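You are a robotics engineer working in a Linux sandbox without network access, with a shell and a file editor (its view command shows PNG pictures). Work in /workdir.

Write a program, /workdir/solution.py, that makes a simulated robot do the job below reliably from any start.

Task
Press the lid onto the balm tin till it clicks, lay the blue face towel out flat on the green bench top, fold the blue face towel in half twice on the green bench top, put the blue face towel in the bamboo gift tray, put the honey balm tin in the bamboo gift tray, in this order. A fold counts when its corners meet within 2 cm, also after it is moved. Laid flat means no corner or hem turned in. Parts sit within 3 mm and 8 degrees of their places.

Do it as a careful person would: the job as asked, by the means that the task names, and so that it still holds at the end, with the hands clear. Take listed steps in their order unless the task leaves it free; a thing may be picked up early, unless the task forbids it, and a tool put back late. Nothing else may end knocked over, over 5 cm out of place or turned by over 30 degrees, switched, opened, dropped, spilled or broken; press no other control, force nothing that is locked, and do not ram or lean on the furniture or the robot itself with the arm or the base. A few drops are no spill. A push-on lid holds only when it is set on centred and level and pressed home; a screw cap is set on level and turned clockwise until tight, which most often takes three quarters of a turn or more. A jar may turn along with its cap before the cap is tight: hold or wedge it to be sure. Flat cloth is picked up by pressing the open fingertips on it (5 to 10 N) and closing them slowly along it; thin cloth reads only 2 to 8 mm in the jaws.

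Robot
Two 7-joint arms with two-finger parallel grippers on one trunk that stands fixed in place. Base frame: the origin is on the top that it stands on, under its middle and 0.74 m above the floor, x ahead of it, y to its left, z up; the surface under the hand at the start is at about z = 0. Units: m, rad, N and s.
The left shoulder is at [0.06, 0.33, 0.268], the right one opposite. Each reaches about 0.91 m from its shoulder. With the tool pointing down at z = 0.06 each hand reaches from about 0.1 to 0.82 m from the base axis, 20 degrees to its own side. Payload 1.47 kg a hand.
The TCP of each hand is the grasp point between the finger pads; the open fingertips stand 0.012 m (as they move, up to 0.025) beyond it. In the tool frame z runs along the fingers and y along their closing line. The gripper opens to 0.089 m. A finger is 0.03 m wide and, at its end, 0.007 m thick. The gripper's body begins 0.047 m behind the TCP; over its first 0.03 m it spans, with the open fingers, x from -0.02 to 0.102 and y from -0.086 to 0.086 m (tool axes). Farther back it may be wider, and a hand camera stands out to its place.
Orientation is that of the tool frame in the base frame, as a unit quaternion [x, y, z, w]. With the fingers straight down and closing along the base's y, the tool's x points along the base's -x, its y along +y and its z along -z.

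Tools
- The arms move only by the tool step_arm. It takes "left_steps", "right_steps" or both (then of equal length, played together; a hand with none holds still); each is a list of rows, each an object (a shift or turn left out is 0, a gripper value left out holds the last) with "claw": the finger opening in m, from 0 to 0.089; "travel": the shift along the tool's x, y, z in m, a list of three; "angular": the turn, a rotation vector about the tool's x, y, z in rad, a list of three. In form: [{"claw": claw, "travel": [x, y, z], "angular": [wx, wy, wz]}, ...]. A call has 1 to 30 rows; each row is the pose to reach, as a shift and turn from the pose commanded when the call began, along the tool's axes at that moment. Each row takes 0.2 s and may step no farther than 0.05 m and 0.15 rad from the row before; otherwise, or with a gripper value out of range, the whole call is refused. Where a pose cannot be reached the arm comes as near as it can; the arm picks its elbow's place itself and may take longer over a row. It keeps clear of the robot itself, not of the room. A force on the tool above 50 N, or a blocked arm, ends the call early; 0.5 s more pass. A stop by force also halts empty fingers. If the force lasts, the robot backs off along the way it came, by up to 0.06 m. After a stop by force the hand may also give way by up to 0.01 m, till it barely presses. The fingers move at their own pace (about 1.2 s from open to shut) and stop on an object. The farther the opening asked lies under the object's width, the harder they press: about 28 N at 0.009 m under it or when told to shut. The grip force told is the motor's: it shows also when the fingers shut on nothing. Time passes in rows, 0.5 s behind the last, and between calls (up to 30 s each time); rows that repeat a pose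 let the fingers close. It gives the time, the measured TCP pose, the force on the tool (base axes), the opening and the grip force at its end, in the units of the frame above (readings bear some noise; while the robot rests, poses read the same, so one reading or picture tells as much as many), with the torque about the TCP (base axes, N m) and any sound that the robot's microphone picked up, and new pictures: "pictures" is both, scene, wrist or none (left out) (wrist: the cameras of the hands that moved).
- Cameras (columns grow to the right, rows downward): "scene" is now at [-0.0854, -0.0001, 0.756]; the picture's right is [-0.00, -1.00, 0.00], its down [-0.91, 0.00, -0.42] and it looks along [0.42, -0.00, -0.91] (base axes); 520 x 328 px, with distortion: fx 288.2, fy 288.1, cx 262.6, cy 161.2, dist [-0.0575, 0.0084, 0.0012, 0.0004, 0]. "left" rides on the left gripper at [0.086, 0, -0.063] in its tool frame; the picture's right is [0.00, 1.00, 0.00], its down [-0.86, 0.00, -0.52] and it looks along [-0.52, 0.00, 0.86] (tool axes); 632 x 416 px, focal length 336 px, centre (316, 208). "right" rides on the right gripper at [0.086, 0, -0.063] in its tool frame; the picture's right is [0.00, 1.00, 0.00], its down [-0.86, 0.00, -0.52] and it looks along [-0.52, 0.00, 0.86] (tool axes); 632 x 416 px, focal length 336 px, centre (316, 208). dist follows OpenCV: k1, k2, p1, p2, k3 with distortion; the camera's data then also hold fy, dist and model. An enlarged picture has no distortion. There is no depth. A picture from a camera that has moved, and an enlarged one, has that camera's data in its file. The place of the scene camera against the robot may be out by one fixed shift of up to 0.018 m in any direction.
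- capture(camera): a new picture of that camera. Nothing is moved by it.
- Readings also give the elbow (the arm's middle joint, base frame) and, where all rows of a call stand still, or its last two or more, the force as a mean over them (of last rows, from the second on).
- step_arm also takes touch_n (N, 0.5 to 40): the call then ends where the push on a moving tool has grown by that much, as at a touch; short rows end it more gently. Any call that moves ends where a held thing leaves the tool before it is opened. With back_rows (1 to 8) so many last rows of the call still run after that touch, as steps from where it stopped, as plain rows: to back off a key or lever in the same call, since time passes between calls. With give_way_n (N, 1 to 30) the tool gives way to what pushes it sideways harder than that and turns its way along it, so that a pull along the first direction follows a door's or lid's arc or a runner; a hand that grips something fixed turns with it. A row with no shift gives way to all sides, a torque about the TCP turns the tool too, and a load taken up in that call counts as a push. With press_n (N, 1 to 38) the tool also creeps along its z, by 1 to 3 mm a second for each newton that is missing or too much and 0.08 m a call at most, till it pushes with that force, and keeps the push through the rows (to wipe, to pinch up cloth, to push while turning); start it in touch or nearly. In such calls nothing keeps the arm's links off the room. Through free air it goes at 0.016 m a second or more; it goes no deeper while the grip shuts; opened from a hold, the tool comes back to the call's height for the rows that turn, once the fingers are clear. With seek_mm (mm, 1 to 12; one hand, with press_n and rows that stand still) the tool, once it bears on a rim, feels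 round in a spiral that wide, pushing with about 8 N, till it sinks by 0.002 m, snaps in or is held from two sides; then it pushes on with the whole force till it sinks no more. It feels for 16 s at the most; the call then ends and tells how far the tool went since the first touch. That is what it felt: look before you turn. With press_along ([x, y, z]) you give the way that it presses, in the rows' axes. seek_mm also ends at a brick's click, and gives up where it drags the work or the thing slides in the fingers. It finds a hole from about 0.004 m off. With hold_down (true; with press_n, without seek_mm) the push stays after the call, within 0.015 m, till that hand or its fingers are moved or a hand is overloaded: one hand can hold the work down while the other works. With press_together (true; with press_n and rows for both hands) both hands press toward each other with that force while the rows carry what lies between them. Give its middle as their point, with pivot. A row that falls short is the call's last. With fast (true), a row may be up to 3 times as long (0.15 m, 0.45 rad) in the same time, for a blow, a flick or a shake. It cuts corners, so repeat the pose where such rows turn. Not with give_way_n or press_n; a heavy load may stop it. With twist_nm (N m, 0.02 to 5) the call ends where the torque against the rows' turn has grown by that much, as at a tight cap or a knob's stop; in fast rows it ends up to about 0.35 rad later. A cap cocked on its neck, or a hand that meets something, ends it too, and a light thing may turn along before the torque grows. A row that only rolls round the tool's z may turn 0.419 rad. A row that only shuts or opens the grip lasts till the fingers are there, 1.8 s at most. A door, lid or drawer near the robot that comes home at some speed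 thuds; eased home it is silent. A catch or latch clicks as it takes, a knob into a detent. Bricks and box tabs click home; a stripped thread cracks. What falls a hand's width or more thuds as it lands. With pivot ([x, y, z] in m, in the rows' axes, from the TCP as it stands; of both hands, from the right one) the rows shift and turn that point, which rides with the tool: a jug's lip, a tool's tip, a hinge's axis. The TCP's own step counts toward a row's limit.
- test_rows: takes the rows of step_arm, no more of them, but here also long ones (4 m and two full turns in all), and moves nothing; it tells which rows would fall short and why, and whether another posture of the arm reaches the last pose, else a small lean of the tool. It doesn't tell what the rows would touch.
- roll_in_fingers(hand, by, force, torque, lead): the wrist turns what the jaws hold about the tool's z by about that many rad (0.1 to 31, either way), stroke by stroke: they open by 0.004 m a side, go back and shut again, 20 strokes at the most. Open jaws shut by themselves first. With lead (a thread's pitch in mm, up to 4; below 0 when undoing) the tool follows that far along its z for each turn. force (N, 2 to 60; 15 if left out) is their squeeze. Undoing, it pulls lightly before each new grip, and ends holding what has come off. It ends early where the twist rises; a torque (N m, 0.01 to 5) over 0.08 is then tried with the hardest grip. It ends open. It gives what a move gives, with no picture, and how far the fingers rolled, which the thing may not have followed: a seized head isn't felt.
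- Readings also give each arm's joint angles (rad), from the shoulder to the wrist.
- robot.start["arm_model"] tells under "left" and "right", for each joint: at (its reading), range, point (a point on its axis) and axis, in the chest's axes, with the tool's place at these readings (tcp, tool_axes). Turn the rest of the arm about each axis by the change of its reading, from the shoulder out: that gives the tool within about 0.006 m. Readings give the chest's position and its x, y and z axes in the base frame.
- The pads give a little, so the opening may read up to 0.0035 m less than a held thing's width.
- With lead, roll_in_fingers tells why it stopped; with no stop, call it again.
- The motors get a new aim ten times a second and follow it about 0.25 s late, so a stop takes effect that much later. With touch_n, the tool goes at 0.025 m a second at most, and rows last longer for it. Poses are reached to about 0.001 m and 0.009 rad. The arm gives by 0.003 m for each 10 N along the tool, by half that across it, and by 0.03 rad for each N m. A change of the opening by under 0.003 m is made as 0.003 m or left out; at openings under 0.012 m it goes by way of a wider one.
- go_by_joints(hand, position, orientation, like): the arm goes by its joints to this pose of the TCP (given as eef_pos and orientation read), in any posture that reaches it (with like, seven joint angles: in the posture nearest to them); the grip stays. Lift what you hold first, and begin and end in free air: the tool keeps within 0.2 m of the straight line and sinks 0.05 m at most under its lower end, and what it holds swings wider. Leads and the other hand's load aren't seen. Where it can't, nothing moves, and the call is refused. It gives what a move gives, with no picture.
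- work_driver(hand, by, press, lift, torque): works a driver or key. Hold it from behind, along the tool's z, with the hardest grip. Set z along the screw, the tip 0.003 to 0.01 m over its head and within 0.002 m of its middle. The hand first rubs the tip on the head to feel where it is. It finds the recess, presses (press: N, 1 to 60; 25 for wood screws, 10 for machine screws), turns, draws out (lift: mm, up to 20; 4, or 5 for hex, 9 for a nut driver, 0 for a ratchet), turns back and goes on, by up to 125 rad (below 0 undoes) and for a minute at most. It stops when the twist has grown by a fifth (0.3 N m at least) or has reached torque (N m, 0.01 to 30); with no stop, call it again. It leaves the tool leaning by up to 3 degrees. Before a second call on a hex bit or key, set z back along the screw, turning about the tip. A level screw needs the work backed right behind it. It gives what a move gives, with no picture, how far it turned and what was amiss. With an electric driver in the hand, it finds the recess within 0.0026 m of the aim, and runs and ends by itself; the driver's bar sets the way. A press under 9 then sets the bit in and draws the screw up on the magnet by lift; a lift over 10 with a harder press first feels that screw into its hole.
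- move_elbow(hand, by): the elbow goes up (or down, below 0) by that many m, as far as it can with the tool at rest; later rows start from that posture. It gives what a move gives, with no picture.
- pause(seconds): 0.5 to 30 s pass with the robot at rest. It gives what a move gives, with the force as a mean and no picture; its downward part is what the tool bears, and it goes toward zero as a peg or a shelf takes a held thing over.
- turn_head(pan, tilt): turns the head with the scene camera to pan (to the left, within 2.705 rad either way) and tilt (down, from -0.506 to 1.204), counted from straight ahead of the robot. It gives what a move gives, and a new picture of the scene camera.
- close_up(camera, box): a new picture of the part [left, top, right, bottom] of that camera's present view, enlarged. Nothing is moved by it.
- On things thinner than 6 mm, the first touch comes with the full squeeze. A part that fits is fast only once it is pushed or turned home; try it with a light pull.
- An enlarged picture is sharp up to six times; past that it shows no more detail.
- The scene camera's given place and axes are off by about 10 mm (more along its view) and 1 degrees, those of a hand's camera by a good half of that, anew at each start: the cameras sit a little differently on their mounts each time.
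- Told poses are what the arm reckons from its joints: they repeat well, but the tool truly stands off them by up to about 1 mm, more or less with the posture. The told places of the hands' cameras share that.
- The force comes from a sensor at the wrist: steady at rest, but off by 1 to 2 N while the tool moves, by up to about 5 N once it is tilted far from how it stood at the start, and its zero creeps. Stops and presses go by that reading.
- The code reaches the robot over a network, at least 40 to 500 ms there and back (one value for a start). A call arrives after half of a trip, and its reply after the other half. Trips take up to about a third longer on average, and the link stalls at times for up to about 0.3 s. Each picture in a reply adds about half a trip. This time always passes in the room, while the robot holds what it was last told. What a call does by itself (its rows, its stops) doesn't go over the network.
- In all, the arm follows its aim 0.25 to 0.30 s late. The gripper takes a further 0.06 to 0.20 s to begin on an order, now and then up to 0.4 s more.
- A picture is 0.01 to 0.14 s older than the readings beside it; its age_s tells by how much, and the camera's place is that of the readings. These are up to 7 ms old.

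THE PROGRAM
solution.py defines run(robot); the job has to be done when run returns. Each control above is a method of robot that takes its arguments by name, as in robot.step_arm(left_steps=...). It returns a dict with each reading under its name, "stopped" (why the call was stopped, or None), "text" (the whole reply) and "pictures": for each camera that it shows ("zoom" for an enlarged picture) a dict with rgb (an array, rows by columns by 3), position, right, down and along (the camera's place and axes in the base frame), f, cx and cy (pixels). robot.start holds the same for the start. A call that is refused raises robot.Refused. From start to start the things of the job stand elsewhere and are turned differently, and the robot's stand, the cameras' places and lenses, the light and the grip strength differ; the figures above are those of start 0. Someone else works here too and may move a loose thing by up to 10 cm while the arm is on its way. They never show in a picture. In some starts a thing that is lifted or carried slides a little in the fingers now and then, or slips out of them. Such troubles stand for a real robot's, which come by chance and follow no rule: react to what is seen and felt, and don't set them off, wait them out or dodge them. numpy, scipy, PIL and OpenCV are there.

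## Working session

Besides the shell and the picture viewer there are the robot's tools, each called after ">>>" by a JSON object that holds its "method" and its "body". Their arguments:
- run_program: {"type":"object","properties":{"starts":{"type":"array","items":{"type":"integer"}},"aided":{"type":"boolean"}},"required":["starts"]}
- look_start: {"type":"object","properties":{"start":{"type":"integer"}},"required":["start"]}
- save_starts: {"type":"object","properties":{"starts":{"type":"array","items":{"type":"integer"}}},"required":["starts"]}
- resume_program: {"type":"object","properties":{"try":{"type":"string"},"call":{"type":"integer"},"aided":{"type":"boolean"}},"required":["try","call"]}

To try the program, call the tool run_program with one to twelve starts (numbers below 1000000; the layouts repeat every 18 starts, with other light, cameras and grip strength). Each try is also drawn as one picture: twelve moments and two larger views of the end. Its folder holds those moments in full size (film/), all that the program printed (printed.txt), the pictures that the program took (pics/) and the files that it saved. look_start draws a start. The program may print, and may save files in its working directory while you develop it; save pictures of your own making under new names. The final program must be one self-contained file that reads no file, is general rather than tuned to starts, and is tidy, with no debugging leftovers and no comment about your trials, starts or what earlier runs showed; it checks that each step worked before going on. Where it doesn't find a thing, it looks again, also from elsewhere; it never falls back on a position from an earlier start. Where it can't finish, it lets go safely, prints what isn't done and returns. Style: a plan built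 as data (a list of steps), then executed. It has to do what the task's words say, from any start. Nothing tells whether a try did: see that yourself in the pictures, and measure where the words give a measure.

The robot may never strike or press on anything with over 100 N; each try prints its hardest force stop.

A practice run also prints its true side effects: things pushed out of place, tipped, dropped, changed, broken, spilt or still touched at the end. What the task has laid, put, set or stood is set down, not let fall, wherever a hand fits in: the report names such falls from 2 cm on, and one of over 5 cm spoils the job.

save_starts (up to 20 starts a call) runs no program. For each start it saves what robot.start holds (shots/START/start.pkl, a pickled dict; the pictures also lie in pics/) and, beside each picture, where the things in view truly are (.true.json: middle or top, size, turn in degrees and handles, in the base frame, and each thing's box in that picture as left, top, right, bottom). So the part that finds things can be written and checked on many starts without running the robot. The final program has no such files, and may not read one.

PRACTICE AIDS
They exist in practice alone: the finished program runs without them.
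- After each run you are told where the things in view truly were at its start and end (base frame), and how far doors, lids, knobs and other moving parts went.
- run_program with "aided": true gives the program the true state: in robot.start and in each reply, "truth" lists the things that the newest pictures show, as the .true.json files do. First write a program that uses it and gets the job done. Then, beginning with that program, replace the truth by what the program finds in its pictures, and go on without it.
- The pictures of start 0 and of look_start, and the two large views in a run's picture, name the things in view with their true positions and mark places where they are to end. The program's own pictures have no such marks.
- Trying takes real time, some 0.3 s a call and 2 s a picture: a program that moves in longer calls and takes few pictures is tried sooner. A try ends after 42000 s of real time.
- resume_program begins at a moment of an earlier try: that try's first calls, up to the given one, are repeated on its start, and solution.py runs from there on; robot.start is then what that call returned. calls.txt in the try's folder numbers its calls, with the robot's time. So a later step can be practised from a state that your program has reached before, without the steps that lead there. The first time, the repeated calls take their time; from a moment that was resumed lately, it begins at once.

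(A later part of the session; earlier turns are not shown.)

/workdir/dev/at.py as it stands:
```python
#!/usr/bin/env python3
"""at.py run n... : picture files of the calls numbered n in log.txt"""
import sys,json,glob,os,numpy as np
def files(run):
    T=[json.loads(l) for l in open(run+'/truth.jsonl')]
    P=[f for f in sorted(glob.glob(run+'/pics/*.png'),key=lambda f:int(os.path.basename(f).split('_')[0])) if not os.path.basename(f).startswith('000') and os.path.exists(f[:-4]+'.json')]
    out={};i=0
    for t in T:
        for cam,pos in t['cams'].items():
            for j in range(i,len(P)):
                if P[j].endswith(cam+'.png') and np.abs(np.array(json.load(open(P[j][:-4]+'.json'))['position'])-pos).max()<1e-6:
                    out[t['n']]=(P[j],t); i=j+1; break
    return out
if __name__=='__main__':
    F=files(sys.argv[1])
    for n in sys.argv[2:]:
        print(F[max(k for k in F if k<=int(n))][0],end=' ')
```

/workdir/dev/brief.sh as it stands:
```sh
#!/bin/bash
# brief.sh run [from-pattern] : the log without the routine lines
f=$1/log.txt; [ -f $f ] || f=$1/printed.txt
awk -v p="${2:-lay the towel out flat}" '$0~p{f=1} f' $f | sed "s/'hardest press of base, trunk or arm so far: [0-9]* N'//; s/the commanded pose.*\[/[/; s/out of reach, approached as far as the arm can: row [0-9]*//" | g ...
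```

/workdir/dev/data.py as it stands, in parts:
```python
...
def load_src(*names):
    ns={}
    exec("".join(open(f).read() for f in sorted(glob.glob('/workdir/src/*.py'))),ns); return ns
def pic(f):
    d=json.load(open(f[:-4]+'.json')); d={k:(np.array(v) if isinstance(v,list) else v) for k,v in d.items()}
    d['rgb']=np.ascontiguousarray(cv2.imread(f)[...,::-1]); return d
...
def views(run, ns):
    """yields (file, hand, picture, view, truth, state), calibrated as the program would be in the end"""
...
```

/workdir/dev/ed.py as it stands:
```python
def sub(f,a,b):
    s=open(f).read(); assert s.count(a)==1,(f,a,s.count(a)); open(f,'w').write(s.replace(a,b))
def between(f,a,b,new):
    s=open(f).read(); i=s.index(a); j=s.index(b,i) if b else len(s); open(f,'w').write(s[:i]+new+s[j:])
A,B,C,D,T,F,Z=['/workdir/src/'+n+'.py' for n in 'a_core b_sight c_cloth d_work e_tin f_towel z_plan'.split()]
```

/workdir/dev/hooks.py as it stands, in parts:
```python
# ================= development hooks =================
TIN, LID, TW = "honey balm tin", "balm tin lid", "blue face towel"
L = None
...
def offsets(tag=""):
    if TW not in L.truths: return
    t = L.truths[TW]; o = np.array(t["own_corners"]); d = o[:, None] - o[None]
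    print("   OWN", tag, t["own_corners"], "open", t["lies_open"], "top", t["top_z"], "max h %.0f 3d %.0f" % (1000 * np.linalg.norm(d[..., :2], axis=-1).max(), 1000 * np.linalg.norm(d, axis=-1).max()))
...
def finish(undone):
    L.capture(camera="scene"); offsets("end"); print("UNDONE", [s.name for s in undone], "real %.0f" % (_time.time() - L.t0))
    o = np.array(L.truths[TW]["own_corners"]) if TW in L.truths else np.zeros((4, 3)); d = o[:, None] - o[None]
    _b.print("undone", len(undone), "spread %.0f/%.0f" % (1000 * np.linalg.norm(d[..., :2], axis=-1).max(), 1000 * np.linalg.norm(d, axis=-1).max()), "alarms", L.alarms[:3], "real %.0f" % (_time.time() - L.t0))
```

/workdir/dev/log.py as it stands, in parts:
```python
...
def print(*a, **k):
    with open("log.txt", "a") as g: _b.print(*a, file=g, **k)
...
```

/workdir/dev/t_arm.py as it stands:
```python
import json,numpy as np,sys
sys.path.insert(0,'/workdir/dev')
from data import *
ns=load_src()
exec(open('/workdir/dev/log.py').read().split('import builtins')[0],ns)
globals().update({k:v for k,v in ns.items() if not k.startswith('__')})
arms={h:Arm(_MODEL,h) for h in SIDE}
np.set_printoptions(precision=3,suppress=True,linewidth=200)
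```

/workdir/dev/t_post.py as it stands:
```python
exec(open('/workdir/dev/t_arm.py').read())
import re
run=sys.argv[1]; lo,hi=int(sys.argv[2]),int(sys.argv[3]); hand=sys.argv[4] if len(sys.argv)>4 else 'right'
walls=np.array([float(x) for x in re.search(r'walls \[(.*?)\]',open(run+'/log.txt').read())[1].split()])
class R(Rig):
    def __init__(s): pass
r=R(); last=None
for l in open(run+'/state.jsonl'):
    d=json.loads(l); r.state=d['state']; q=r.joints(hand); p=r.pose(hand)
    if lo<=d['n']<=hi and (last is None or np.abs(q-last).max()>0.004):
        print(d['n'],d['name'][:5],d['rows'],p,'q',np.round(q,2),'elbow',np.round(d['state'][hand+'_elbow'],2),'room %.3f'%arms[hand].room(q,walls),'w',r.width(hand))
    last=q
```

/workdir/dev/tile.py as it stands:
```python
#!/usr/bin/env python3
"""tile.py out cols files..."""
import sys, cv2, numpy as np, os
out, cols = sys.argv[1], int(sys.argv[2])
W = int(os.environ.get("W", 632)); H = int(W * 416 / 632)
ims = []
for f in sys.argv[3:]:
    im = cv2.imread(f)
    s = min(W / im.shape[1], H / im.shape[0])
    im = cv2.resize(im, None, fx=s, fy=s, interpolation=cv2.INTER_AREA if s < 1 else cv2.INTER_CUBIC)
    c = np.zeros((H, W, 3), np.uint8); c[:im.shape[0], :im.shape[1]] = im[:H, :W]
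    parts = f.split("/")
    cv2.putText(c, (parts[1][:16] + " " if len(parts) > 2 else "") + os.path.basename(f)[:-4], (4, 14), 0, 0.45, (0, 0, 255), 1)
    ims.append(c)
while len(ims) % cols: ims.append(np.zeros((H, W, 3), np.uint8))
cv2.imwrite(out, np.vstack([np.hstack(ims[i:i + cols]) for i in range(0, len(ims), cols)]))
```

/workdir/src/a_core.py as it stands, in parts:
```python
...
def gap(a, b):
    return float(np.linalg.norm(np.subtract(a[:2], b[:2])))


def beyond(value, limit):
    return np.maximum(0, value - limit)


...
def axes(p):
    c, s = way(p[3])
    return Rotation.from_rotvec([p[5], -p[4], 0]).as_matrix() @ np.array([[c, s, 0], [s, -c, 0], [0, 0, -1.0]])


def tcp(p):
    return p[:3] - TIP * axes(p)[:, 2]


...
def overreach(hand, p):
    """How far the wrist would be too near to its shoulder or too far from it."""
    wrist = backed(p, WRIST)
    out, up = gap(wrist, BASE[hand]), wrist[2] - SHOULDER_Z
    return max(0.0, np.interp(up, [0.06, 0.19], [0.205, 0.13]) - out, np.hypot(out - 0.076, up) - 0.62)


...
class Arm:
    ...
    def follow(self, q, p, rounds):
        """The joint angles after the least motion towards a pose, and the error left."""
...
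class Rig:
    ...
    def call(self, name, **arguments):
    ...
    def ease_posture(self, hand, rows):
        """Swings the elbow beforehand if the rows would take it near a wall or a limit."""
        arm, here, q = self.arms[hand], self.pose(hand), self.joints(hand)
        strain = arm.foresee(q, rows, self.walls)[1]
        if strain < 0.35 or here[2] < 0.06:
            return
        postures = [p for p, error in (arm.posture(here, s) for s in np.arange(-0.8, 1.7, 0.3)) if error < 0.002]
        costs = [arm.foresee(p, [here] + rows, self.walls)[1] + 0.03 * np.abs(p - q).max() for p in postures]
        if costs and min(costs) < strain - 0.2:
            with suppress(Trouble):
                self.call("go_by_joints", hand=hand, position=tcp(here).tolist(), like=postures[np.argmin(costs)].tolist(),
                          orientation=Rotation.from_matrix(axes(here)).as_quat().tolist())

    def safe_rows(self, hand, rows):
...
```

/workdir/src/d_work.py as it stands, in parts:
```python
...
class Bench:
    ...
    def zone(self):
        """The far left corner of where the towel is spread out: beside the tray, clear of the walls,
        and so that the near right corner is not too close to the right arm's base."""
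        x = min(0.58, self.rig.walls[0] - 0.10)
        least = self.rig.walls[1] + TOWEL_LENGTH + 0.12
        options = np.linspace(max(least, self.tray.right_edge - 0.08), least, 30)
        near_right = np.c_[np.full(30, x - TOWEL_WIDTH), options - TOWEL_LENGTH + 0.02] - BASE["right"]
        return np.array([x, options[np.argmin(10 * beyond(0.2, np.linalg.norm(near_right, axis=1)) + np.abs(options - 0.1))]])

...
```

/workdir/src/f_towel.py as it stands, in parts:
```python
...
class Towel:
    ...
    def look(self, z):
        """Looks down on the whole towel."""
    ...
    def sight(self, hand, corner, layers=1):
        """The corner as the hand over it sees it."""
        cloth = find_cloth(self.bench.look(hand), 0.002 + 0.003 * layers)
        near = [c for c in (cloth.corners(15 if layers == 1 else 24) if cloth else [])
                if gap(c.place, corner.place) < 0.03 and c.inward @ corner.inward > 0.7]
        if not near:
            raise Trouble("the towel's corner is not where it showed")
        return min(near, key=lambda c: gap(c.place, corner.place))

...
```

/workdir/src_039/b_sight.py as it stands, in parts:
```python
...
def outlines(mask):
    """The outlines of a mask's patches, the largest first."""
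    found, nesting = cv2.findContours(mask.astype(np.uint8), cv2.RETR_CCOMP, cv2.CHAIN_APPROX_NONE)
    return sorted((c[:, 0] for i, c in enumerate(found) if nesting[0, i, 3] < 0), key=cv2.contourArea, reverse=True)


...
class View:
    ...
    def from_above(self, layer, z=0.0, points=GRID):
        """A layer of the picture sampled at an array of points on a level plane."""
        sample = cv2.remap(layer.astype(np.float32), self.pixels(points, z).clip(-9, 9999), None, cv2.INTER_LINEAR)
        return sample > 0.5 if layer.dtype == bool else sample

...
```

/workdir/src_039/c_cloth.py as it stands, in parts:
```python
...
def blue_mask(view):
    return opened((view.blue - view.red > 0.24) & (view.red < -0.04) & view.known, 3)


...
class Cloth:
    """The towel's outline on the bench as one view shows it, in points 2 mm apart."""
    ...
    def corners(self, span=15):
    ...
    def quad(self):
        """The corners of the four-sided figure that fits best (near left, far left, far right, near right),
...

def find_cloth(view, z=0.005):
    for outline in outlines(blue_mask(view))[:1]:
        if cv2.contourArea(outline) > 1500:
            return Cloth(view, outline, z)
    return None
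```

```bash
cd /workdir && W=230 dev/brief.sh runs/041_start61 "fold the towel in half" | head -40; W=230 dev/brief.sh runs/041_start63 "fold the towel in half again" | sed -n 1,40p; grep -n "grips" runs/041_start61/log.txt | tail -2;  grep -n "grips" runs/041_start63/log.txt | tail -6
```

```text
fold the towel in half
   sight left [0.291 0.054] -> [0.296 0.062] [-91.  -5.]
   sight right [ 0.299 -0.358] -> [ 0.302 -0.356] [ 3. 92.]
[115] t=253.6 real=871 pinched | l [ 0.309  0.041  0.003 -1.557  0.089 -0.006] F[0.2, 0.0, 6.9] w=0.0044 g=27.9 | r [ 0.316 -0.335  0.003  1.582  0.098  0.005] F[1.7, 0.6, 6.4] w=0.0044 g=27.9
   OWN pinched [[0.308, 0.057, 0.003], [0.579, 0.064, 0.003], [0.586, -0.355, 0.008], [0.315, -0.355, 0.003]] open 0.98 top 0.015 max h 497 3d 497
   sight left [0.571 0.061] -> [0.578 0.068] [-173.  -84.]
  trouble: the towel's corner is not where it showed
[128] t=279.1 real=949 lies_in 2 False quad [ 0.414  0.06   0.578  0.061  0.584 -0.352  0.423 -0.358] sides [0.163 0.413 0.161 0.418] stray 0.0075 spread 0.557
   OWN lies2 [[0.533, 0.062, 0.019], [0.576, 0.063, 0.003], [0.58, -0.355, 0.009], [0.546, -0.351, 0.017]] open 0.56 top 0.02 max h 420 3d 420
[130] t=281.9 real=952 lies_in 1 False quad [ 0.413  0.062  0.578  0.062  0.585 -0.354  0.422 -0.36 ] sides [0.165 0.416 0.163 0.422] stray 0.0070 spread 0.568
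   OWN lies1 [[0.533, 0.062, 0.019], [0.576, 0.063, 0.003], [0.58, -0.355, 0.009], [0.546, -0.351, 0.017]] open 0.56 top 0.02 max h 420 3d 420
lay the towel out flat
   sight right [ 0.582 -0.355] -> [ 0.583 -0.352] [  89. -176.]
  trouble: the right hand doesn't hold the towel
[140] t=304.6 real=994 lies_in 1 False quad [ 0.415  0.061  0.579  0.055  0.584 -0.351  0.422 -0.364] sides [0.165 0.406 0.163 0.426] stray 0.0069 spread 0.560
   OWN lies1 [[0.539, 0.056, 0.019], [0.582, 0.056, 0.003], [0.587, -0.354, 0.01], [0.555, -0.349, 0.017]] open 0.55 top 0.019 max h 413 3d 413
   OWN end [[0.539, 0.056, 0.019], [0.582, 0.056, 0.003], [0.587, -0.354, 0.01], [0.555, -0.349, 0.017]] open 0.55 top 0.019 max h 413 3d 413
UNDONE ['lay the towel out flat', 'fold the towel in half', 'fold the towel in half again', 'put the towel in the tray'] real 995
fold the towel in half again
   sight right [ 0.58 -0.37] -> [ 0.583 -0.37 ] [ 95. 179.]
[104] t=228.4 real=698 pinched | r [ 0.525 -0.353  0.005  0.074  0.012  0.155] F[-0.7, 3.1, 8.8] w=0.0105 g=26.8
   OWN pinched [[0.577, 0.033, 0.017], [0.572, 0.03, 0.003], [0.566, -0.378, 0.01], [0.575, -0.379, 0.021]] open 0.5 top 0.026 max h 412 3d 412
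  trouble: the towel's corner is not where it showed
[112] t=243.8 real=757 lies_in 4 False quad [ 0.429  0.029  0.576  0.03   0.58  -0.193  0.433 -0.193] sides [0.147 0.224 0.147 0.222] stray 0.0038 spread 0.270
   OWN lies4 [[0.578, 0.032, 0.015], [0.573, 0.029, 0.003], [0.57, -0.013, 0.023], [0.575, 0.003, 0.019]] open 0.29 top 0.038 max h 46 3d 47
[114] t=246.7 real=760 lies_in 2 False quad [ 0.428  0.03   0.576  0.033  0.58  -0.194  0.432 -0.194] sides [0.149 0.226 0.149 0.224] stray 0.0038 spread 0.277
   OWN lies2 [[0.578, 0.032, 0.015], [0.573, 0.029, 0.003], [0.57, -0.013, 0.023], [0.575, 0.003, 0.019]] open 0.29 top 0.038 max h 46 3d 47
[116] t=249.4 real=762 lies_in 1 False quad [ 0.427  0.03   0.577  0.034  0.581 -0.194  0.431 -0.194] sides [0.15  0.228 0.15  0.225] stray 0.0039 spread 0.280
   OWN lies1 [[0.578, 0.032, 0.015], [0.573, 0.029, 0.003], [0.57, -0.013, 0.023], [0.575, 0.003, 0.019]] open 0.29 top 0.038 max h 46 3d 47
lay the towel out flat
   sight right [ 0.581 -0.195] -> [ 0.594 -0.201] [ 94. 178.]
  trouble: the right hand doesn't hold the towel
[126] t=275.4 real=836 lies_in 1 False quad [ 0.428  0.03   0.579  0.03   0.578 -0.196  0.433 -0.195] sides [0.151 0.226 0.145 0.225] stray 0.0053 spread 0.278
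   OWN lies1 [[0.58, 0.029, 0.015], [0.575, 0.027, 0.003], [0.578, -0.023, 0.023], [0.577, -0.002, 0.019]] open 0.28 top 0.038 max h 52 3d 54
lay the towel out flat
   sight right [0.579 0.03 ] -> [0.58  0.028] [178. -89.]
[133] t=292.0 real=898 pinched | r [ 0.539 -0.014  0.013  0.773  0.003 -0.001] F[0.7, -0.9, 4.9] w=0.0043 g=5.0
   OWN pinched [[0.577, 0.033, 0.016], [0.572, 0.031, 0.003], [0.567, -0.012, 0.02], [0.573, 0.001, 0.019]] open 0.27 top 0.042 max h 46 3d 47
   [135] go_by_joints  []
   sight left [0.402 0.029] -> [0.4   0.027] [178. -80.]
[145] t=326.7 real=1022 pinched | l [ 0.379 -0.001  0.003 -2.283  0.004 -0.005] F[0.4, -0.3, 8.2] w=0.0065 g=12.1
   OWN pinched [[0.396, 0.031, 0.03], [0.455, -0.154, 0.003], [0.39, -0.374, 0.224], [0.415, -0.345, 0.017]] open 0.31 top 0.249 max h 405 3d 449
[149] t=338.4 real=1071 releasing | l [ 0.534  0.067  0.013 -1.564 -0.006 -0.003] F[0.2, -0.1, -0.3] w=0.0059 g=11.8 | r [ 0.536 -0.399  0.015 -1.568  0.004 -0.001] F[-0.5, 0.4, 0.0] w=0.0037 g=3.0
   OWN releasing [[0.524, 0.101, 0.038], [0.321, -0.039, 0.008], [0.512, -0.412, 0.003], [0.36, -0.244, 0.007]] open 0.56 top 0.044 max h 513 3d 514
[154] t=349.6 real=1089 lies_in 1 False quad [ 0.344 -0.032  0.556  0.078  0.547 -0.467  0.378 -0.207] sides [0.239 0.545 0.31  0.178] stray 0.0700 spread 0.577
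   OWN lies1 [[0.579, 0.094, 0.014], [0.321, -0.039, 0.008], [0.509, -0.41, 0.003], [0.36, -0.244, 0.007]] open 0.59 top 0.03 max h 509 3d 509
lay the towel out flat
   hem [0.578 0.094] [ 0.359 -0.244] 0.403 edge 0.013
   hem [ 0.318 -0.039] [ 0.506 -0.408] 0.414 edge 0.031
   hem [ 0.318 -0.039] [ 0.554 -0.388] 0.421 edge 0.013
   [155] go_by_joints  []
   sight left [ 0.318 -0.039] -> [ 0.322 -0.039] [-64.  26.]
   sight right [ 0.506 -0.408] -> [ 0.507 -0.409] [ 21. 122.]
[163] t=369.3 real=1138 pinched | l [ 0.343 -0.054  0.005 -1.109  0.087  0.031] F[-0.2, -1.0, 7.1] w=0.0047 g=17.2 | r [ 0.509 -0.385  0.004  2.032  0.088  0.051] F[1.5, 1.3, 6.0] w=0.0068 g=3.2
   OWN pinched [[0.564, 0.099, 0.015], [0.333, -0.043, 0.026], [0.517, -0.407, 0.002], [0.36, -0.244, 0.007]] open 0.58 top 0.026 max h 508 3d 508
[167] t=380.1 real=1180 releasing | l [ 0.56   0.022  0.018 -1.574  0.001  0.001] F[-0.1, -0.4, -0.2] w=0.0031 g=28.0 | r [ 0.562 -0.356  0.019  1.572  0.003  0.   ] F[-0.4, 0.7, 0.0] w=0.0065 g=3.3
   OWN releasing [[0.29, 0.039, 0.003], [0.56, 0.033, 0.038], [0.56, -0.378, 0.018], [0.3, -0.378, 0.007]] open 0.93 top 0.038 max h 497 3d 497
[172] t=391.4 real=1194 lies_in 1 True quad [ 0.282  0.037  0.576  0.034  0.59  -0.374  0.296 -0.376] sides [0.294 0.408 0.294 0.413] stray 0.0081 spread 0.996
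94:   grips {'left': ([0.308, 0.042, 0.0, -1.557, 0.087, -0.001], 0.038), 'right': ([0.313, -0.336, 0.0, 1.585, 0.087, 0.003], 0.038)}
109:   grips {'right': ([0.54, -0.311, 0.0, 2.383, -0.0, 0.0], 0.03)}
63:   grips {'left': ([0.301, 0.02, 0.0, -1.556, 0.087, -0.004], 0.038), 'right': ([0.307, -0.356, 0.0, 1.586, 0.087, 0.006], 0.038)}
80:   grips {'right': ([0.523, -0.354, 0.0, 0.065, 0.003, 0.153], 0.043)}
94:   grips {'right': ([0.55, -0.16, 0.0, 2.373, -0.0, 0.0], 0.03)}
102:   grips {'right': ([0.537, -0.014, 0.0, 0.774, 0.0, 0.0], 0.03)}
109:   grips {'left': ([0.377, 0.001, 0.0, -2.288, -0.0, -0.0], 0.08)}
127:   grips {'left': ([0.341, -0.051, 0.0, -1.107, 0.078, 0.038], 0.038), 'right': ([0.506, -0.385, 0.0, 2.034, 0.074, 0.046], 0.038)}
```

```bash
cd /workdir && python3 dev/t_post.py runs/041_start61 131 139 | cut -c1-170; python3 dev/t_post.py runs/041_start63 117 125 | cut -c1-170;  python3 - <<'EOF'
import json
for run,lo,hi in (('runs/041_start61',131,139),('runs/041_start63',117,125),('runs/041_start63',127,134)):
    for l in open(run+'/state.jsonl'):
        d=json.loads(l)
        if lo<=d['n']<=hi: print(d['n'],d['opts'],d['state']['right_width'],d['state']['right_gripper_force'],d['state']['right_wrist_force'],d['state']['right_eef_pos'],(d['stopped'] or '')[:40])
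EOF
```

```text
131 step_ 21 [ 0.539 -0.314  0.085  2.368  0.     0.   ] q [ 0.29  0.2  -0.26  2.17  0.07  0.78 -2.39] elbow [ 0.17 -0.31  0.55] room 0.145 w 0.0296
133 step_ 5 [ 0.539 -0.311  0.03   2.382 -0.003 -0.001] q [ 0.27  0.32 -0.23  2.2   0.12  0.64 -2.43] elbow [ 0.2  -0.3   0.53] room 0.153 w 0.0296
134 step_ 8 [ 0.541 -0.31   0.009  2.382 -0.001 -0.002] q [ 0.29  0.37 -0.24  2.2   0.16  0.59 -2.45] elbow [ 0.21 -0.3   0.52] room 0.159 w 0.0296
135 step_ 4 [ 0.54  -0.311  0.007  2.382 -0.001 -0.002] q [ 0.29  0.37 -0.24  2.2   0.16  0.58 -2.45] elbow [ 0.21 -0.3   0.52] room 0.159 w 0.0136
136 step_ 1 [ 0.54  -0.311  0.007  2.388  0.003 -0.003] q [ 0.29  0.37 -0.24  2.2   0.15  0.58 -2.46] elbow [ 0.21 -0.3   0.52] room 0.159 w 0.0
137 step_ 3 [ 0.54  -0.311  0.118  2.388  0.001 -0.003] q [ 0.3   0.14 -0.27  2.13  0.04  0.87 -2.38] elbow [ 0.15 -0.32  0.55] room 0.141 w 0.0
139 step_ 21 [ 0.468 -0.148  0.369 -0.004  0.352  0.001] q [ 0.29 -0.38  0.18  2.05 -0.1   1.15  0.49] elbow [-0.   -0.34  0.56] room 0.127 w 0.0888
117 step_ 21 [ 0.537 -0.152  0.085  2.345 -0.004 -0.   ] q [ 1.1   0.4  -0.8   2.03  0.37  0.87 -2.25] elbow [ 0.16 -0.22  0.52] room 0.183 w 0.0301
119 step_ 5 [ 0.551 -0.16   0.03   2.373 -0.002  0.001] q [ 0.98  0.52 -0.69  2.02  0.48  0.77 -2.37] elbow [ 0.19 -0.2   0.5 ] room 0.174 w 0.0301
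120 step_ 8 [ 0.551 -0.159  0.018  2.373 -0.002  0.001] q [ 0.96  0.55 -0.66  2.02  0.49  0.74 -2.38] elbow [ 0.19 -0.19  0.5 ] room 0.173 w 0.0301
121 step_ 4 [ 0.551 -0.159  0.016  2.373  0.001  0.002] q [ 0.96  0.55 -0.66  2.02  0.5   0.73 -2.38] elbow [ 0.2  -0.19  0.5 ] room 0.174 w 0.0152
122 step_ 1 [ 0.551 -0.159  0.014  2.366  0.003  0.003] q [ 0.95  0.55 -0.65  2.02  0.5   0.72 -2.38] elbow [ 0.2  -0.19  0.5 ] room 0.174 w 0.0012
123 step_ 3 [ 0.551 -0.159  0.118  2.366  0.003  0.003] q [ 1.06  0.35 -0.78  1.97  0.3   0.94 -2.25] elbow [ 0.16 -0.23  0.53] room 0.171 w 0.0009
125 step_ 21 [ 0.474 -0.08   0.369  0.004  0.348  0.001] q [ 1.28 -0.27 -0.53  1.9  -0.39  1.23  0.82] elbow [ 0.08 -0.37  0.56] room 0.113 w 0.0887
131 {} 0.0296 0.1 [-0.2, -0.1, 0.0] [0.5392, -0.3136, 0.1096] 
133 {} 0.0296 0.1 [-0.3, 0.1, 0.1] [0.5392, -0.3106, 0.0547] 
134 {'touch_n': 2.5} 0.0296 0.2 [-0.4, 0.0, 1.7] [0.5408, -0.3104, 0.0331] stopped in row 7 (right hand): the force
135 {'press_n': 5} 0.0136 1.1 [-1.0, -0.4, 5.2] [0.5404, -0.3108, 0.0319] 
136 {'press_n': 5} 0.0 22.5 [0.1, -0.2, 4.2] [0.5404, -0.3106, 0.0317] 
137 {} 0.0 23.0 [-0.4, -0.1, 0.2] [0.5402, -0.3108, 0.1423] 
138 {} 0.0888 0.1 [-0.3, 0.1, 0.0] [0.5402, -0.3108, 0.1418] 
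139 {} 0.0888 0.0 [-0.1, -0.1, 0.1] [0.46, -0.1478, 0.392] 
117 {} 0.0301 0.1 [-0.1, 0.7, -0.2] [0.5374, -0.1515, 0.109] 
119 {} 0.0301 0.2 [0.0, 0.4, 0.0] [0.5509, -0.1598, 0.0549] 
120 {'touch_n': 2.5} 0.0301 0.0 [0.2, 0.1, 2.3] [0.5514, -0.1594, 0.0424] stopped in row 5 (right hand): the force
121 {'press_n': 5} 0.0152 1.7 [0.3, 0.8, 4.2] [0.5509, -0.1592, 0.0401] 
122 {'press_n': 5} 0.0012 1.4 [-0.9, -0.1, 5.1] [0.5511, -0.1591, 0.0383] 
123 {} 0.0009 0.0 [-0.2, -0.1, 0.0] [0.5505, -0.1591, 0.1428] 
124 {} 0.0887 0.1 [-0.3, 0.1, 0.1] [0.5509, -0.1593, 0.1426] 
125 {} 0.0887 0.0 [-0.3, 0.4, -0.1] [0.4652, -0.0801, 0.3924] 
127 {} 0.0301 0.2 [0.2, 0.5, 0.0] [0.537, -0.0139, 0.1089] 
129 {} 0.0301 0.1 [-0.1, -0.1, 0.1] [0.5369, -0.0136, 0.0543] 
130 {'touch_n': 2.5} 0.0301 0.0 [-0.6, 0.5, 2.3] [0.5376, -0.0131, 0.0394] stopped in row 6 (right hand): the force
131 {'press_n': 5} 0.0139 1.5 [0.3, -0.1, 4.7] [0.5387, -0.0141, 0.0378] 
132 {'press_n': 5} 0.0043 5.0 [0.7, -0.9, 4.9] [0.539, -0.0142, 0.037] 
134 {} 0.0037 3.1 [-0.1, -0.2, -0.5] [0.3789, 0.0167, 0.5121] 
```

```bash
cd /workdir && cp -r src src_041 && python3 - <<'EOF'
exec(open('/workdir/dev/ed.py').read())
sub(A,"np.interp(up, [0.06, 0.19], [0.205, 0.13])","np.interp(up, [0.04, 0.19], [0.225, 0.13])")
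sub(A,'''        if costs and min(costs) < strain - 0.2:
            with suppress(Trouble):
                self.call("go_by_joints", hand=hand, position=tcp(here).tolist(), like=postures[np.argmin(costs)].tolist(),
                          orientation=Rotation.from_matrix(axes(here)).as_quat().tolist())
''','''        if not costs or min(costs) > strain - 0.2:
            return
        best = postures[np.argmin(costs)]
        for like in np.linspace(q, best, int(np.abs(best - q).max() / 0.5) + 2)[1:]:    # in stages, or the hand would stray
            with suppress(Trouble):
                self.call("go_by_joints", hand=hand, position=tcp(here).tolist(), like=arm.follow(like, here, 10)[0].tolist(),
                          orientation=Rotation.from_matrix(axes(here)).as_quat().tolist())
''')
sub(C,'''def find_cloth(view, z=0.005):
    for outline in outlines(blue_mask(view))[:1]:
        if cv2.contourArea(outline) > 1500:
            return Cloth(view, outline, z)
    return None
''','''def cloth_patches(view, z):
    """What shows of the towel, the largest patch first."""
    return [Cloth(view, outline, z) for outline in outlines(blue_mask(view)) if cv2.contourArea(outline) > 1500]


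def find_cloth(view, z=0.005):
    return next(iter(cloth_patches(view, z)), None)
''')
sub(F,'''        cloth = find_cloth(self.bench.look(hand), 0.002 + 0.003 * layers)
        near = [c for c in (cloth.corners(15 if layers == 1 else 24) if cloth else [])
                if gap(c.place, corner.place) < 0.03 and c.inward @ corner.inward > 0.7]
''','''        near = [c for patch in cloth_patches(self.bench.look(hand), 0.002 + 0.003 * layers) for c in patch.corners(15 if layers == 1 else 24)
                if gap(c.place, corner.place) < 0.03 and c.inward @ corner.inward > 0.7]
''')
sub(D,"10 * beyond(0.2, np.linalg.norm(near_right, axis=1))","10 * beyond(0.22, np.linalg.norm(near_right, axis=1))")
EOF
cat > dev/t_foldsight.py <<'EOF'
import sys; sys.path.insert(0,'/workdir/dev')
from data import *
import re
ns=load_src()
np.set_printoptions(precision=3,suppress=True,linewidth=200)
for run in sys.argv[1:]:
    for f,h,p,v,T,st in views(run,ns):
        if st is None: continue
        w=st['state'][h+'_width']; z=st['state'][h+'_eef_pos'][2]
        if w<0.02 and z<0.12:
            lay=1 if w<0.0063 else 2
            print(f,h,w,z,[(c.place,round(c.opening,2)) for P in ns['cloth_patches'](v,0.002+0.003*lay) for c in P.corners(15 if lay==1 else 24)])
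EOF
python3 dev/t_foldsight.py runs/041_start{55,56,60,61,63,66,70} | cut -c1-260
```

```text
runs/041_start61/pics/141_left.png left 0.0044 0.0608 [(array([0.578, 0.068]), 1.54), (array([0.411, 0.073]), 1.34)]
runs/041_start61/pics/142_right.png right 0.0044 0.0585 [(array([ 0.418, -0.367]), 1.3), (array([ 0.584, -0.353]), 1.54)]
```

```bash
cd /workdir && cat >> dev/data.py <<'EOF'
def views(run, ns, want=lambda t: True):
    """yields (file, hand, picture, view, truth by name, record), in the order of the calls"""
    from at import files
    F=[(f,f[:-4].split('_')[-1],t) for n,(f,t) in sorted(files(run).items())]
    F=[(f,h,pic(f),t) for f,h,t in F if h in ('left','right')]
    tips={h:[] for h in ('left','right')}; tints={}
    for h in tips:
        for f in glob.glob(run+'/pics/000_%s.png'%h):
            s=ns['find_fingertips'](pic(f))
            if s is not None: tips[h].append(s)
    for f,h,p,t in F:
        if t['state'].get(h+'_width',0.089)>0.088:
            s=ns['find_fingertips'](p)
            if s is not None: tips[h].append(s)
        if h in tints and not want(t) or not tips[h]: continue
        v=ns['View'](p,ns['mount_error'](np.median(tips[h],axis=0)),tints.get(h)); tints[h]=v.tint
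        if want(t): yield f,h,p,v,{x['name']:x for x in t['truth']},t
EOF
python3 dev/t_foldsight.py runs/041_start{55,56,60,61,63,66,70} | cut -c1-260
```

```text
runs/041_start55/pics/103_left.png left 0.0045 0.0586 [(array([0.57 , 0.086]), 1.47), (array([0.402, 0.098]), 1.27)]
runs/041_start55/pics/104_right.png right 0.0047 0.0595 [(array([ 0.415, -0.352]), 1.26), (array([ 0.58 , -0.334]), 1.54)]
runs/041_start55/pics/122_right.png right 0.0073 0.0668 [(array([0.58 , 0.076]), 1.62), (array([ 0.418, -0.18 ]), 1.55), (array([ 0.579, -0.179]), 1.71)]
runs/041_start56/pics/082_left.png left 0.0042 0.0594 [(array([0.581, 0.084]), 1.59), (array([0.413, 0.108]), 1.2)]
runs/041_start56/pics/083_right.png right 0.0049 0.0587 [(array([ 0.409, -0.339]), 1.42), (array([ 0.574, -0.333]), 1.53)]
runs/041_start56/pics/101_right.png right 0.011 0.066 [(array([ 0.413, -0.174]), 1.51), (array([ 0.579, -0.186]), 1.65)]
runs/041_start60/pics/105_left.png left 0.0032 0.0604 [(array([ 0.564, -0.144]), 1.53), (array([ 0.4  , -0.137]), 1.53)]
runs/041_start60/pics/106_right.png right 0.0048 0.058 [(array([ 0.41 , -0.574]), 1.39), (array([ 0.575, -0.565]), 1.43)]
runs/041_start61/pics/141_left.png left 0.0044 0.0608 [(array([0.578, 0.068]), 1.54), (array([0.411, 0.073]), 1.34)]
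runs/041_start61/pics/142_right.png right 0.0044 0.0585 [(array([ 0.417, -0.367]), 1.3), (array([ 0.584, -0.353]), 1.54)]
runs/041_start63/pics/111_left.png left 0.0043 0.0592 [(array([0.572, 0.046]), 1.48), (array([0.404, 0.051]), 1.42)]
runs/041_start63/pics/112_right.png right 0.0053 0.0584 [(array([ 0.409, -0.39 ]), 1.27), (array([ 0.577, -0.377]), 1.52)]
runs/041_start63/pics/130_right.png right 0.0087 0.067 [(array([ 0.417, -0.212]), 1.51), (array([ 0.578, -0.209]), 1.61)]
runs/041_start66/pics/094_left.png left 0.0032 0.0637 [(array([0.544, 0.133]), 1.64), (array([0.372, 0.143]), 1.29)]
runs/041_start66/pics/095_right.png right 0.0049 0.0641 [(array([ 0.396, -0.296]), 1.36), (array([ 0.559, -0.285]), 1.47)]
runs/041_start70/pics/096_left.png left 0.0043 0.0639 [(array([0.578, 0.107]), 1.54), (array([0.412, 0.108]), 1.48)]
runs/041_start70/pics/097_right.png right 0.0049 0.064 [(array([ 0.438, -0.326]), 1.34), (array([ 0.604, -0.311]), 1.49)]
```

```bash
cd /workdir && W=500 python3 dev/tile.py v/fs.png 3 runs/041_start55/pics/122_right.png runs/041_start56/pics/101_right.png runs/041_start63/pics/130_right.png $(python3 dev/at.py runs/041_start54 400) runs/041_start55/pics/104_right.png runs/041_start66/pics/094_left.png
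```

```text
(no output)
```

View /workdir/v/fs.png

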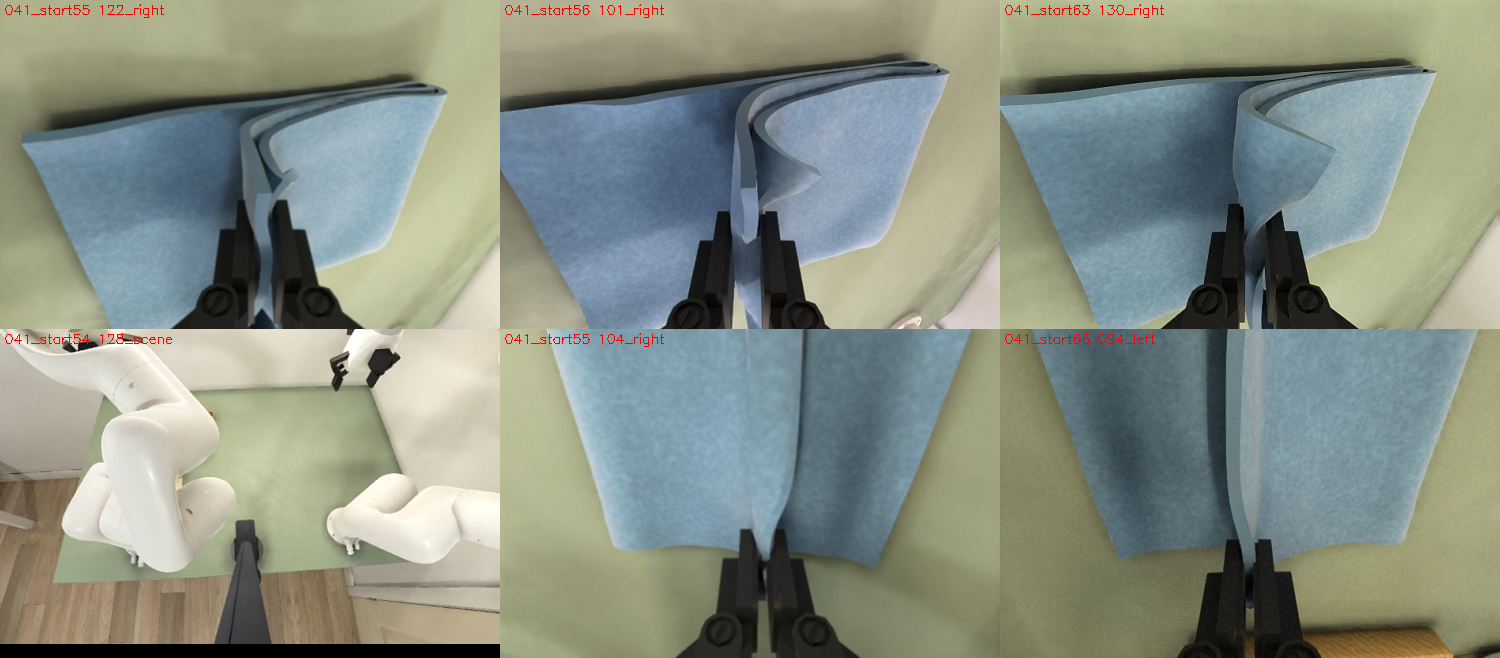

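```bash
cd /workdir && cat > dev/t_dog.py <<'EOF'
import sys; sys.path.insert(0,'/workdir/dev')
from data import *
import re
ns=load_src()
np.set_printoptions(precision=3,suppress=True,linewidth=200)
ims=[]
for run in sys.argv[1:]:
    marks={}
    for l in open(run+'/log.txt'):
        m=re.match(r'\[(\d+)\].*(lies_in (\d) True|packed (True|False))',l)
        if m: marks[int(m[1])]=m[2]
    for f,h,p,v,T,st in views(run,ns,lambda t:t['n'] in marks):
        tag=marks[st['n']]; z=0.018 if 'packed' in tag else 0.002+0.003*int(tag.split()[1])
        c=ns['find_cloth'](v,z)
        if c is None: continue
        q,_=c.quad(); u=ns['unit'](q[1]-q[0]); w=ns['across'](u)
        n0,n1=(int(x/0.002) for x in ((0.2,0.26) if z>0.01 else (0.34,0.46)))
        G=c.middle+np.arange(-n0//2,n0//2)[:,None,None]*0.002*-u+np.arange(-n1//2,n1//2)[None,:,None]*0.002*-w
        E=v.from_above(v.edges,z,G); M=v.from_above(ns['blue_mask'](v),z,G)
        M=cv2.morphologyEx(M.astype(np.uint8),cv2.MORPH_CLOSE,np.ones((7,7)))
        d=cv2.distanceTransform(M,cv2.DIST_L2,5)*0.002
        o=np.array(T['blue face towel']['own_corners']); sp=np.linalg.norm((o[:,None]-o[None])[...,:2],axis=-1).max()
        e=np.sort(E[d>0.022])[::-1]
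        print(f,tag,'spread %.0f'%(1000*sp),'edges',e[[5,20,50,100]],'med %.4f'%np.median(e))
        if z>0.01:
            rgb=np.stack([v.from_above(p['rgb'][...,i],z,G) for i in (2,1,0)],-1).astype(np.uint8)
            ee=np.repeat((E*4000*(0.4+0.6*(d>0.022))).clip(0,255).astype(np.uint8)[...,None],3,2)
            im=cv2.resize(np.vstack([rgb,ee]),None,fx=1.4,fy=1.4); cv2.putText(im,run[-11:]+' %.0f'%(1000*sp),(2,12),0,0.4,(0,0,255),1); ims.append(im)
while len(ims)%8: ims.append(ims[0]*0)
cv2.imwrite('v/dog.png',np.vstack([np.hstack(ims[i:i+8]) for i in range(0,len(ims),8)]))
EOF
python3 dev/t_dog.py runs/039_start{36,41,42,45,46,48,49} runs/041_start{54,55,57,58,62} | cut -c6-160
```

```text
Traceback (most recent call last):
  File "/workdir/dev/t_dog.py", line 9, in <module>
    for l in open(run+'/log.txt'):
             ~~~~^^^^^^^^^^^^^^^^
FileNotFoundError: [Errno 2] No such file or directory: 'runs/039_start36/log.txt'
```

View /workdir/v/dog.png

```text
The path /workdir/v/dog.png does not exist. Please provide a valid path.
```

```bash
cd /workdir && sed -i "s|for l in open(run+'/log.txt'):|for l in open(run+'/log.txt' if os.path.exists(run+'/log.txt') else run+'/printed.txt'):|" dev/t_dog.py && python3 dev/t_dog.py runs/039_start{36,41,42,45,46,48,49} runs/041_start{54,55,57,58,62} | cut -c6-160
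```

```text
039_start36/pics/176_right.png lies_in 1 True spread 511 edges [0.015 0.014 0.013 0.012] med 0.0045
039_start36/pics/196_right.png lies_in 2 True spread 417 edges [0.093 0.085 0.04  0.024] med 0.0057
039_start36/pics/212_right.png lies_in 4 True spread 23 edges [0.178 0.14  0.114 0.094] med 0.0116
039_start36/pics/230_left.png packed True spread 21 edges [0.123 0.103 0.084 0.072] med 0.0084
039_start41/pics/139_right.png lies_in 1 True spread 513 edges [0.017 0.015 0.014 0.014] med 0.0050
039_start41/pics/229_right.png lies_in 1 True spread 511 edges [0.024 0.019 0.017 0.015] med 0.0050
039_start41/pics/249_right.png lies_in 2 True spread 414 edges [0.027 0.025 0.022 0.02 ] med 0.0057
039_start41/pics/266_right.png lies_in 4 True spread 15 edges [0.036 0.028 0.02  0.017] med 0.0060
039_start41/pics/284_left.png packed True spread 15 edges [0.018 0.016 0.014 0.012] med 0.0053
039_start42/pics/169_right.png lies_in 1 True spread 512 edges [0.013 0.012 0.012 0.011] med 0.0041
039_start42/pics/188_right.png lies_in 2 True spread 421 edges [0.024 0.022 0.02  0.017] med 0.0049
039_start42/pics/204_right.png lies_in 4 True spread 22 edges [0.148 0.123 0.098 0.082] med 0.0095
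039_start42/pics/221_left.png packed True spread 16 edges [0.14  0.1   0.08  0.066] med 0.0066
039_start45/pics/175_right.png lies_in 1 True spread 512 edges [0.018 0.016 0.015 0.014] med 0.0054
039_start45/pics/194_right.png lies_in 2 True spread 419 edges [0.026 0.023 0.02  0.018] med 0.0063
039_start45/pics/210_right.png lies_in 4 True spread 21 edges [0.163 0.141 0.127 0.11 ] med 0.0113
039_start45/pics/227_left.png packed False spread 213 edges [0.113 0.094 0.084 0.065] med 0.0072
039_start46/pics/134_right.png lies_in 1 True spread 510 edges [0.016 0.014 0.013 0.012] med 0.0045
039_start46/pics/153_right.png lies_in 2 True spread 417 edges [0.023 0.02  0.018 0.017] med 0.0053
039_start46/pics/169_right.png lies_in 4 True spread 17 edges [0.155 0.127 0.114 0.101] med 0.0093
039_start46/pics/186_left.png packed True spread 24 edges [0.146 0.131 0.116 0.096] med 0.0080
039_start48/pics/138_right.png lies_in 1 True spread 512 edges [0.017 0.015 0.014 0.013] med 0.0048
039_start48/pics/157_right.png lies_in 2 True spread 422 edges [0.02  0.019 0.018 0.016] med 0.0056
039_start48/pics/175_right.png lies_in 4 True spread 12 edges [0.021 0.017 0.014 0.013] med 0.0053
039_start48/pics/193_left.png packed True spread 24 edges [0.016 0.014 0.013 0.012] med 0.0054
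039_start49/pics/208_right.png lies_in 1 True spread 507 edges [0.019 0.017 0.015 0.014] med 0.0051
039_start49/pics/227_right.png lies_in 2 True spread 417 edges [0.041 0.038 0.035 0.033] med 0.0066
039_start49/pics/243_right.png lies_in 4 True spread 28 edges [0.144 0.127 0.109 0.091] med 0.0104
039_start49/pics/260_left.png packed False spread 210 edges [0.014 0.012 0.011 0.01 ] med 0.0046
041_start54/pics/072_right.png lies_in 1 True spread 512 edges [0.017 0.016 0.014 0.014] med 0.0049
041_start54/pics/093_right.png lies_in 2 True spread 420 edges [0.021 0.018 0.017 0.016] med 0.0056
041_start54/pics/109_right.png lies_in 4 True spread 126 edges [0.121 0.103 0.082 0.066] med 0.0073
041_start54/pics/127_left.png packed True spread 125 edges [0.081 0.076 0.068 0.06 ] med 0.0058
041_start55/pics/092_right.png lies_in 1 True spread 513 edges [0.013 0.012 0.011 0.01 ] med 0.0037
041_start55/pics/112_right.png lies_in 2 True spread 424 edges [0.015 0.013 0.012 0.011] med 0.0041
041_start55/pics/128_right.png lies_in 4 True spread 14 edges [0.023 0.018 0.015 0.013] med 0.0042
041_start55/pics/146_left.png packed True spread 15 edges [0.015 0.013 0.012 0.011] med 0.0051
041_start57/pics/151_right.png lies_in 1 True spread 511 edges [0.017 0.016 0.015 0.014] med 0.0052
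041_start57/pics/174_right.png lies_in 2 True spread 418 edges [0.022 0.021 0.019 0.017] med 0.0061
041_start57/pics/190_right.png lies_in 4 True spread 15 edges [0.038 0.034 0.029 0.023] med 0.0062
041_start57/pics/207_left.png packed True spread 25 edges [0.019 0.016 0.014 0.012] med 0.0053
041_start58/pics/102_right.png lies_in 1 True spread 511 edges [0.017 0.016 0.014 0.013] med 0.0049
041_start58/pics/127_right.png lies_in 2 True spread 423 edges [0.018 0.017 0.016 0.014] med 0.0057
041_start58/pics/143_right.png lies_in 4 True spread 18 edges [0.02  0.018 0.016 0.014] med 0.0055
041_start58/pics/160_left.png packed True spread 19 edges [0.015 0.013 0.012 0.011] med 0.0050
041_start62/pics/139_right.png lies_in 1 True spread 513 edges [0.017 0.015 0.014 0.014] med 0.0048
041_start62/pics/159_right.png lies_in 2 True spread 424 edges [0.019 0.018 0.016 0.015] med 0.0055
041_start62/pics/175_right.png lies_in 4 True spread 17 edges [0.018 0.015 0.013 0.012] med 0.0052
041_start62/pics/193_left.png packed True spread 16 edges [0.012 0.011 0.01  0.009] med 0.0042
```

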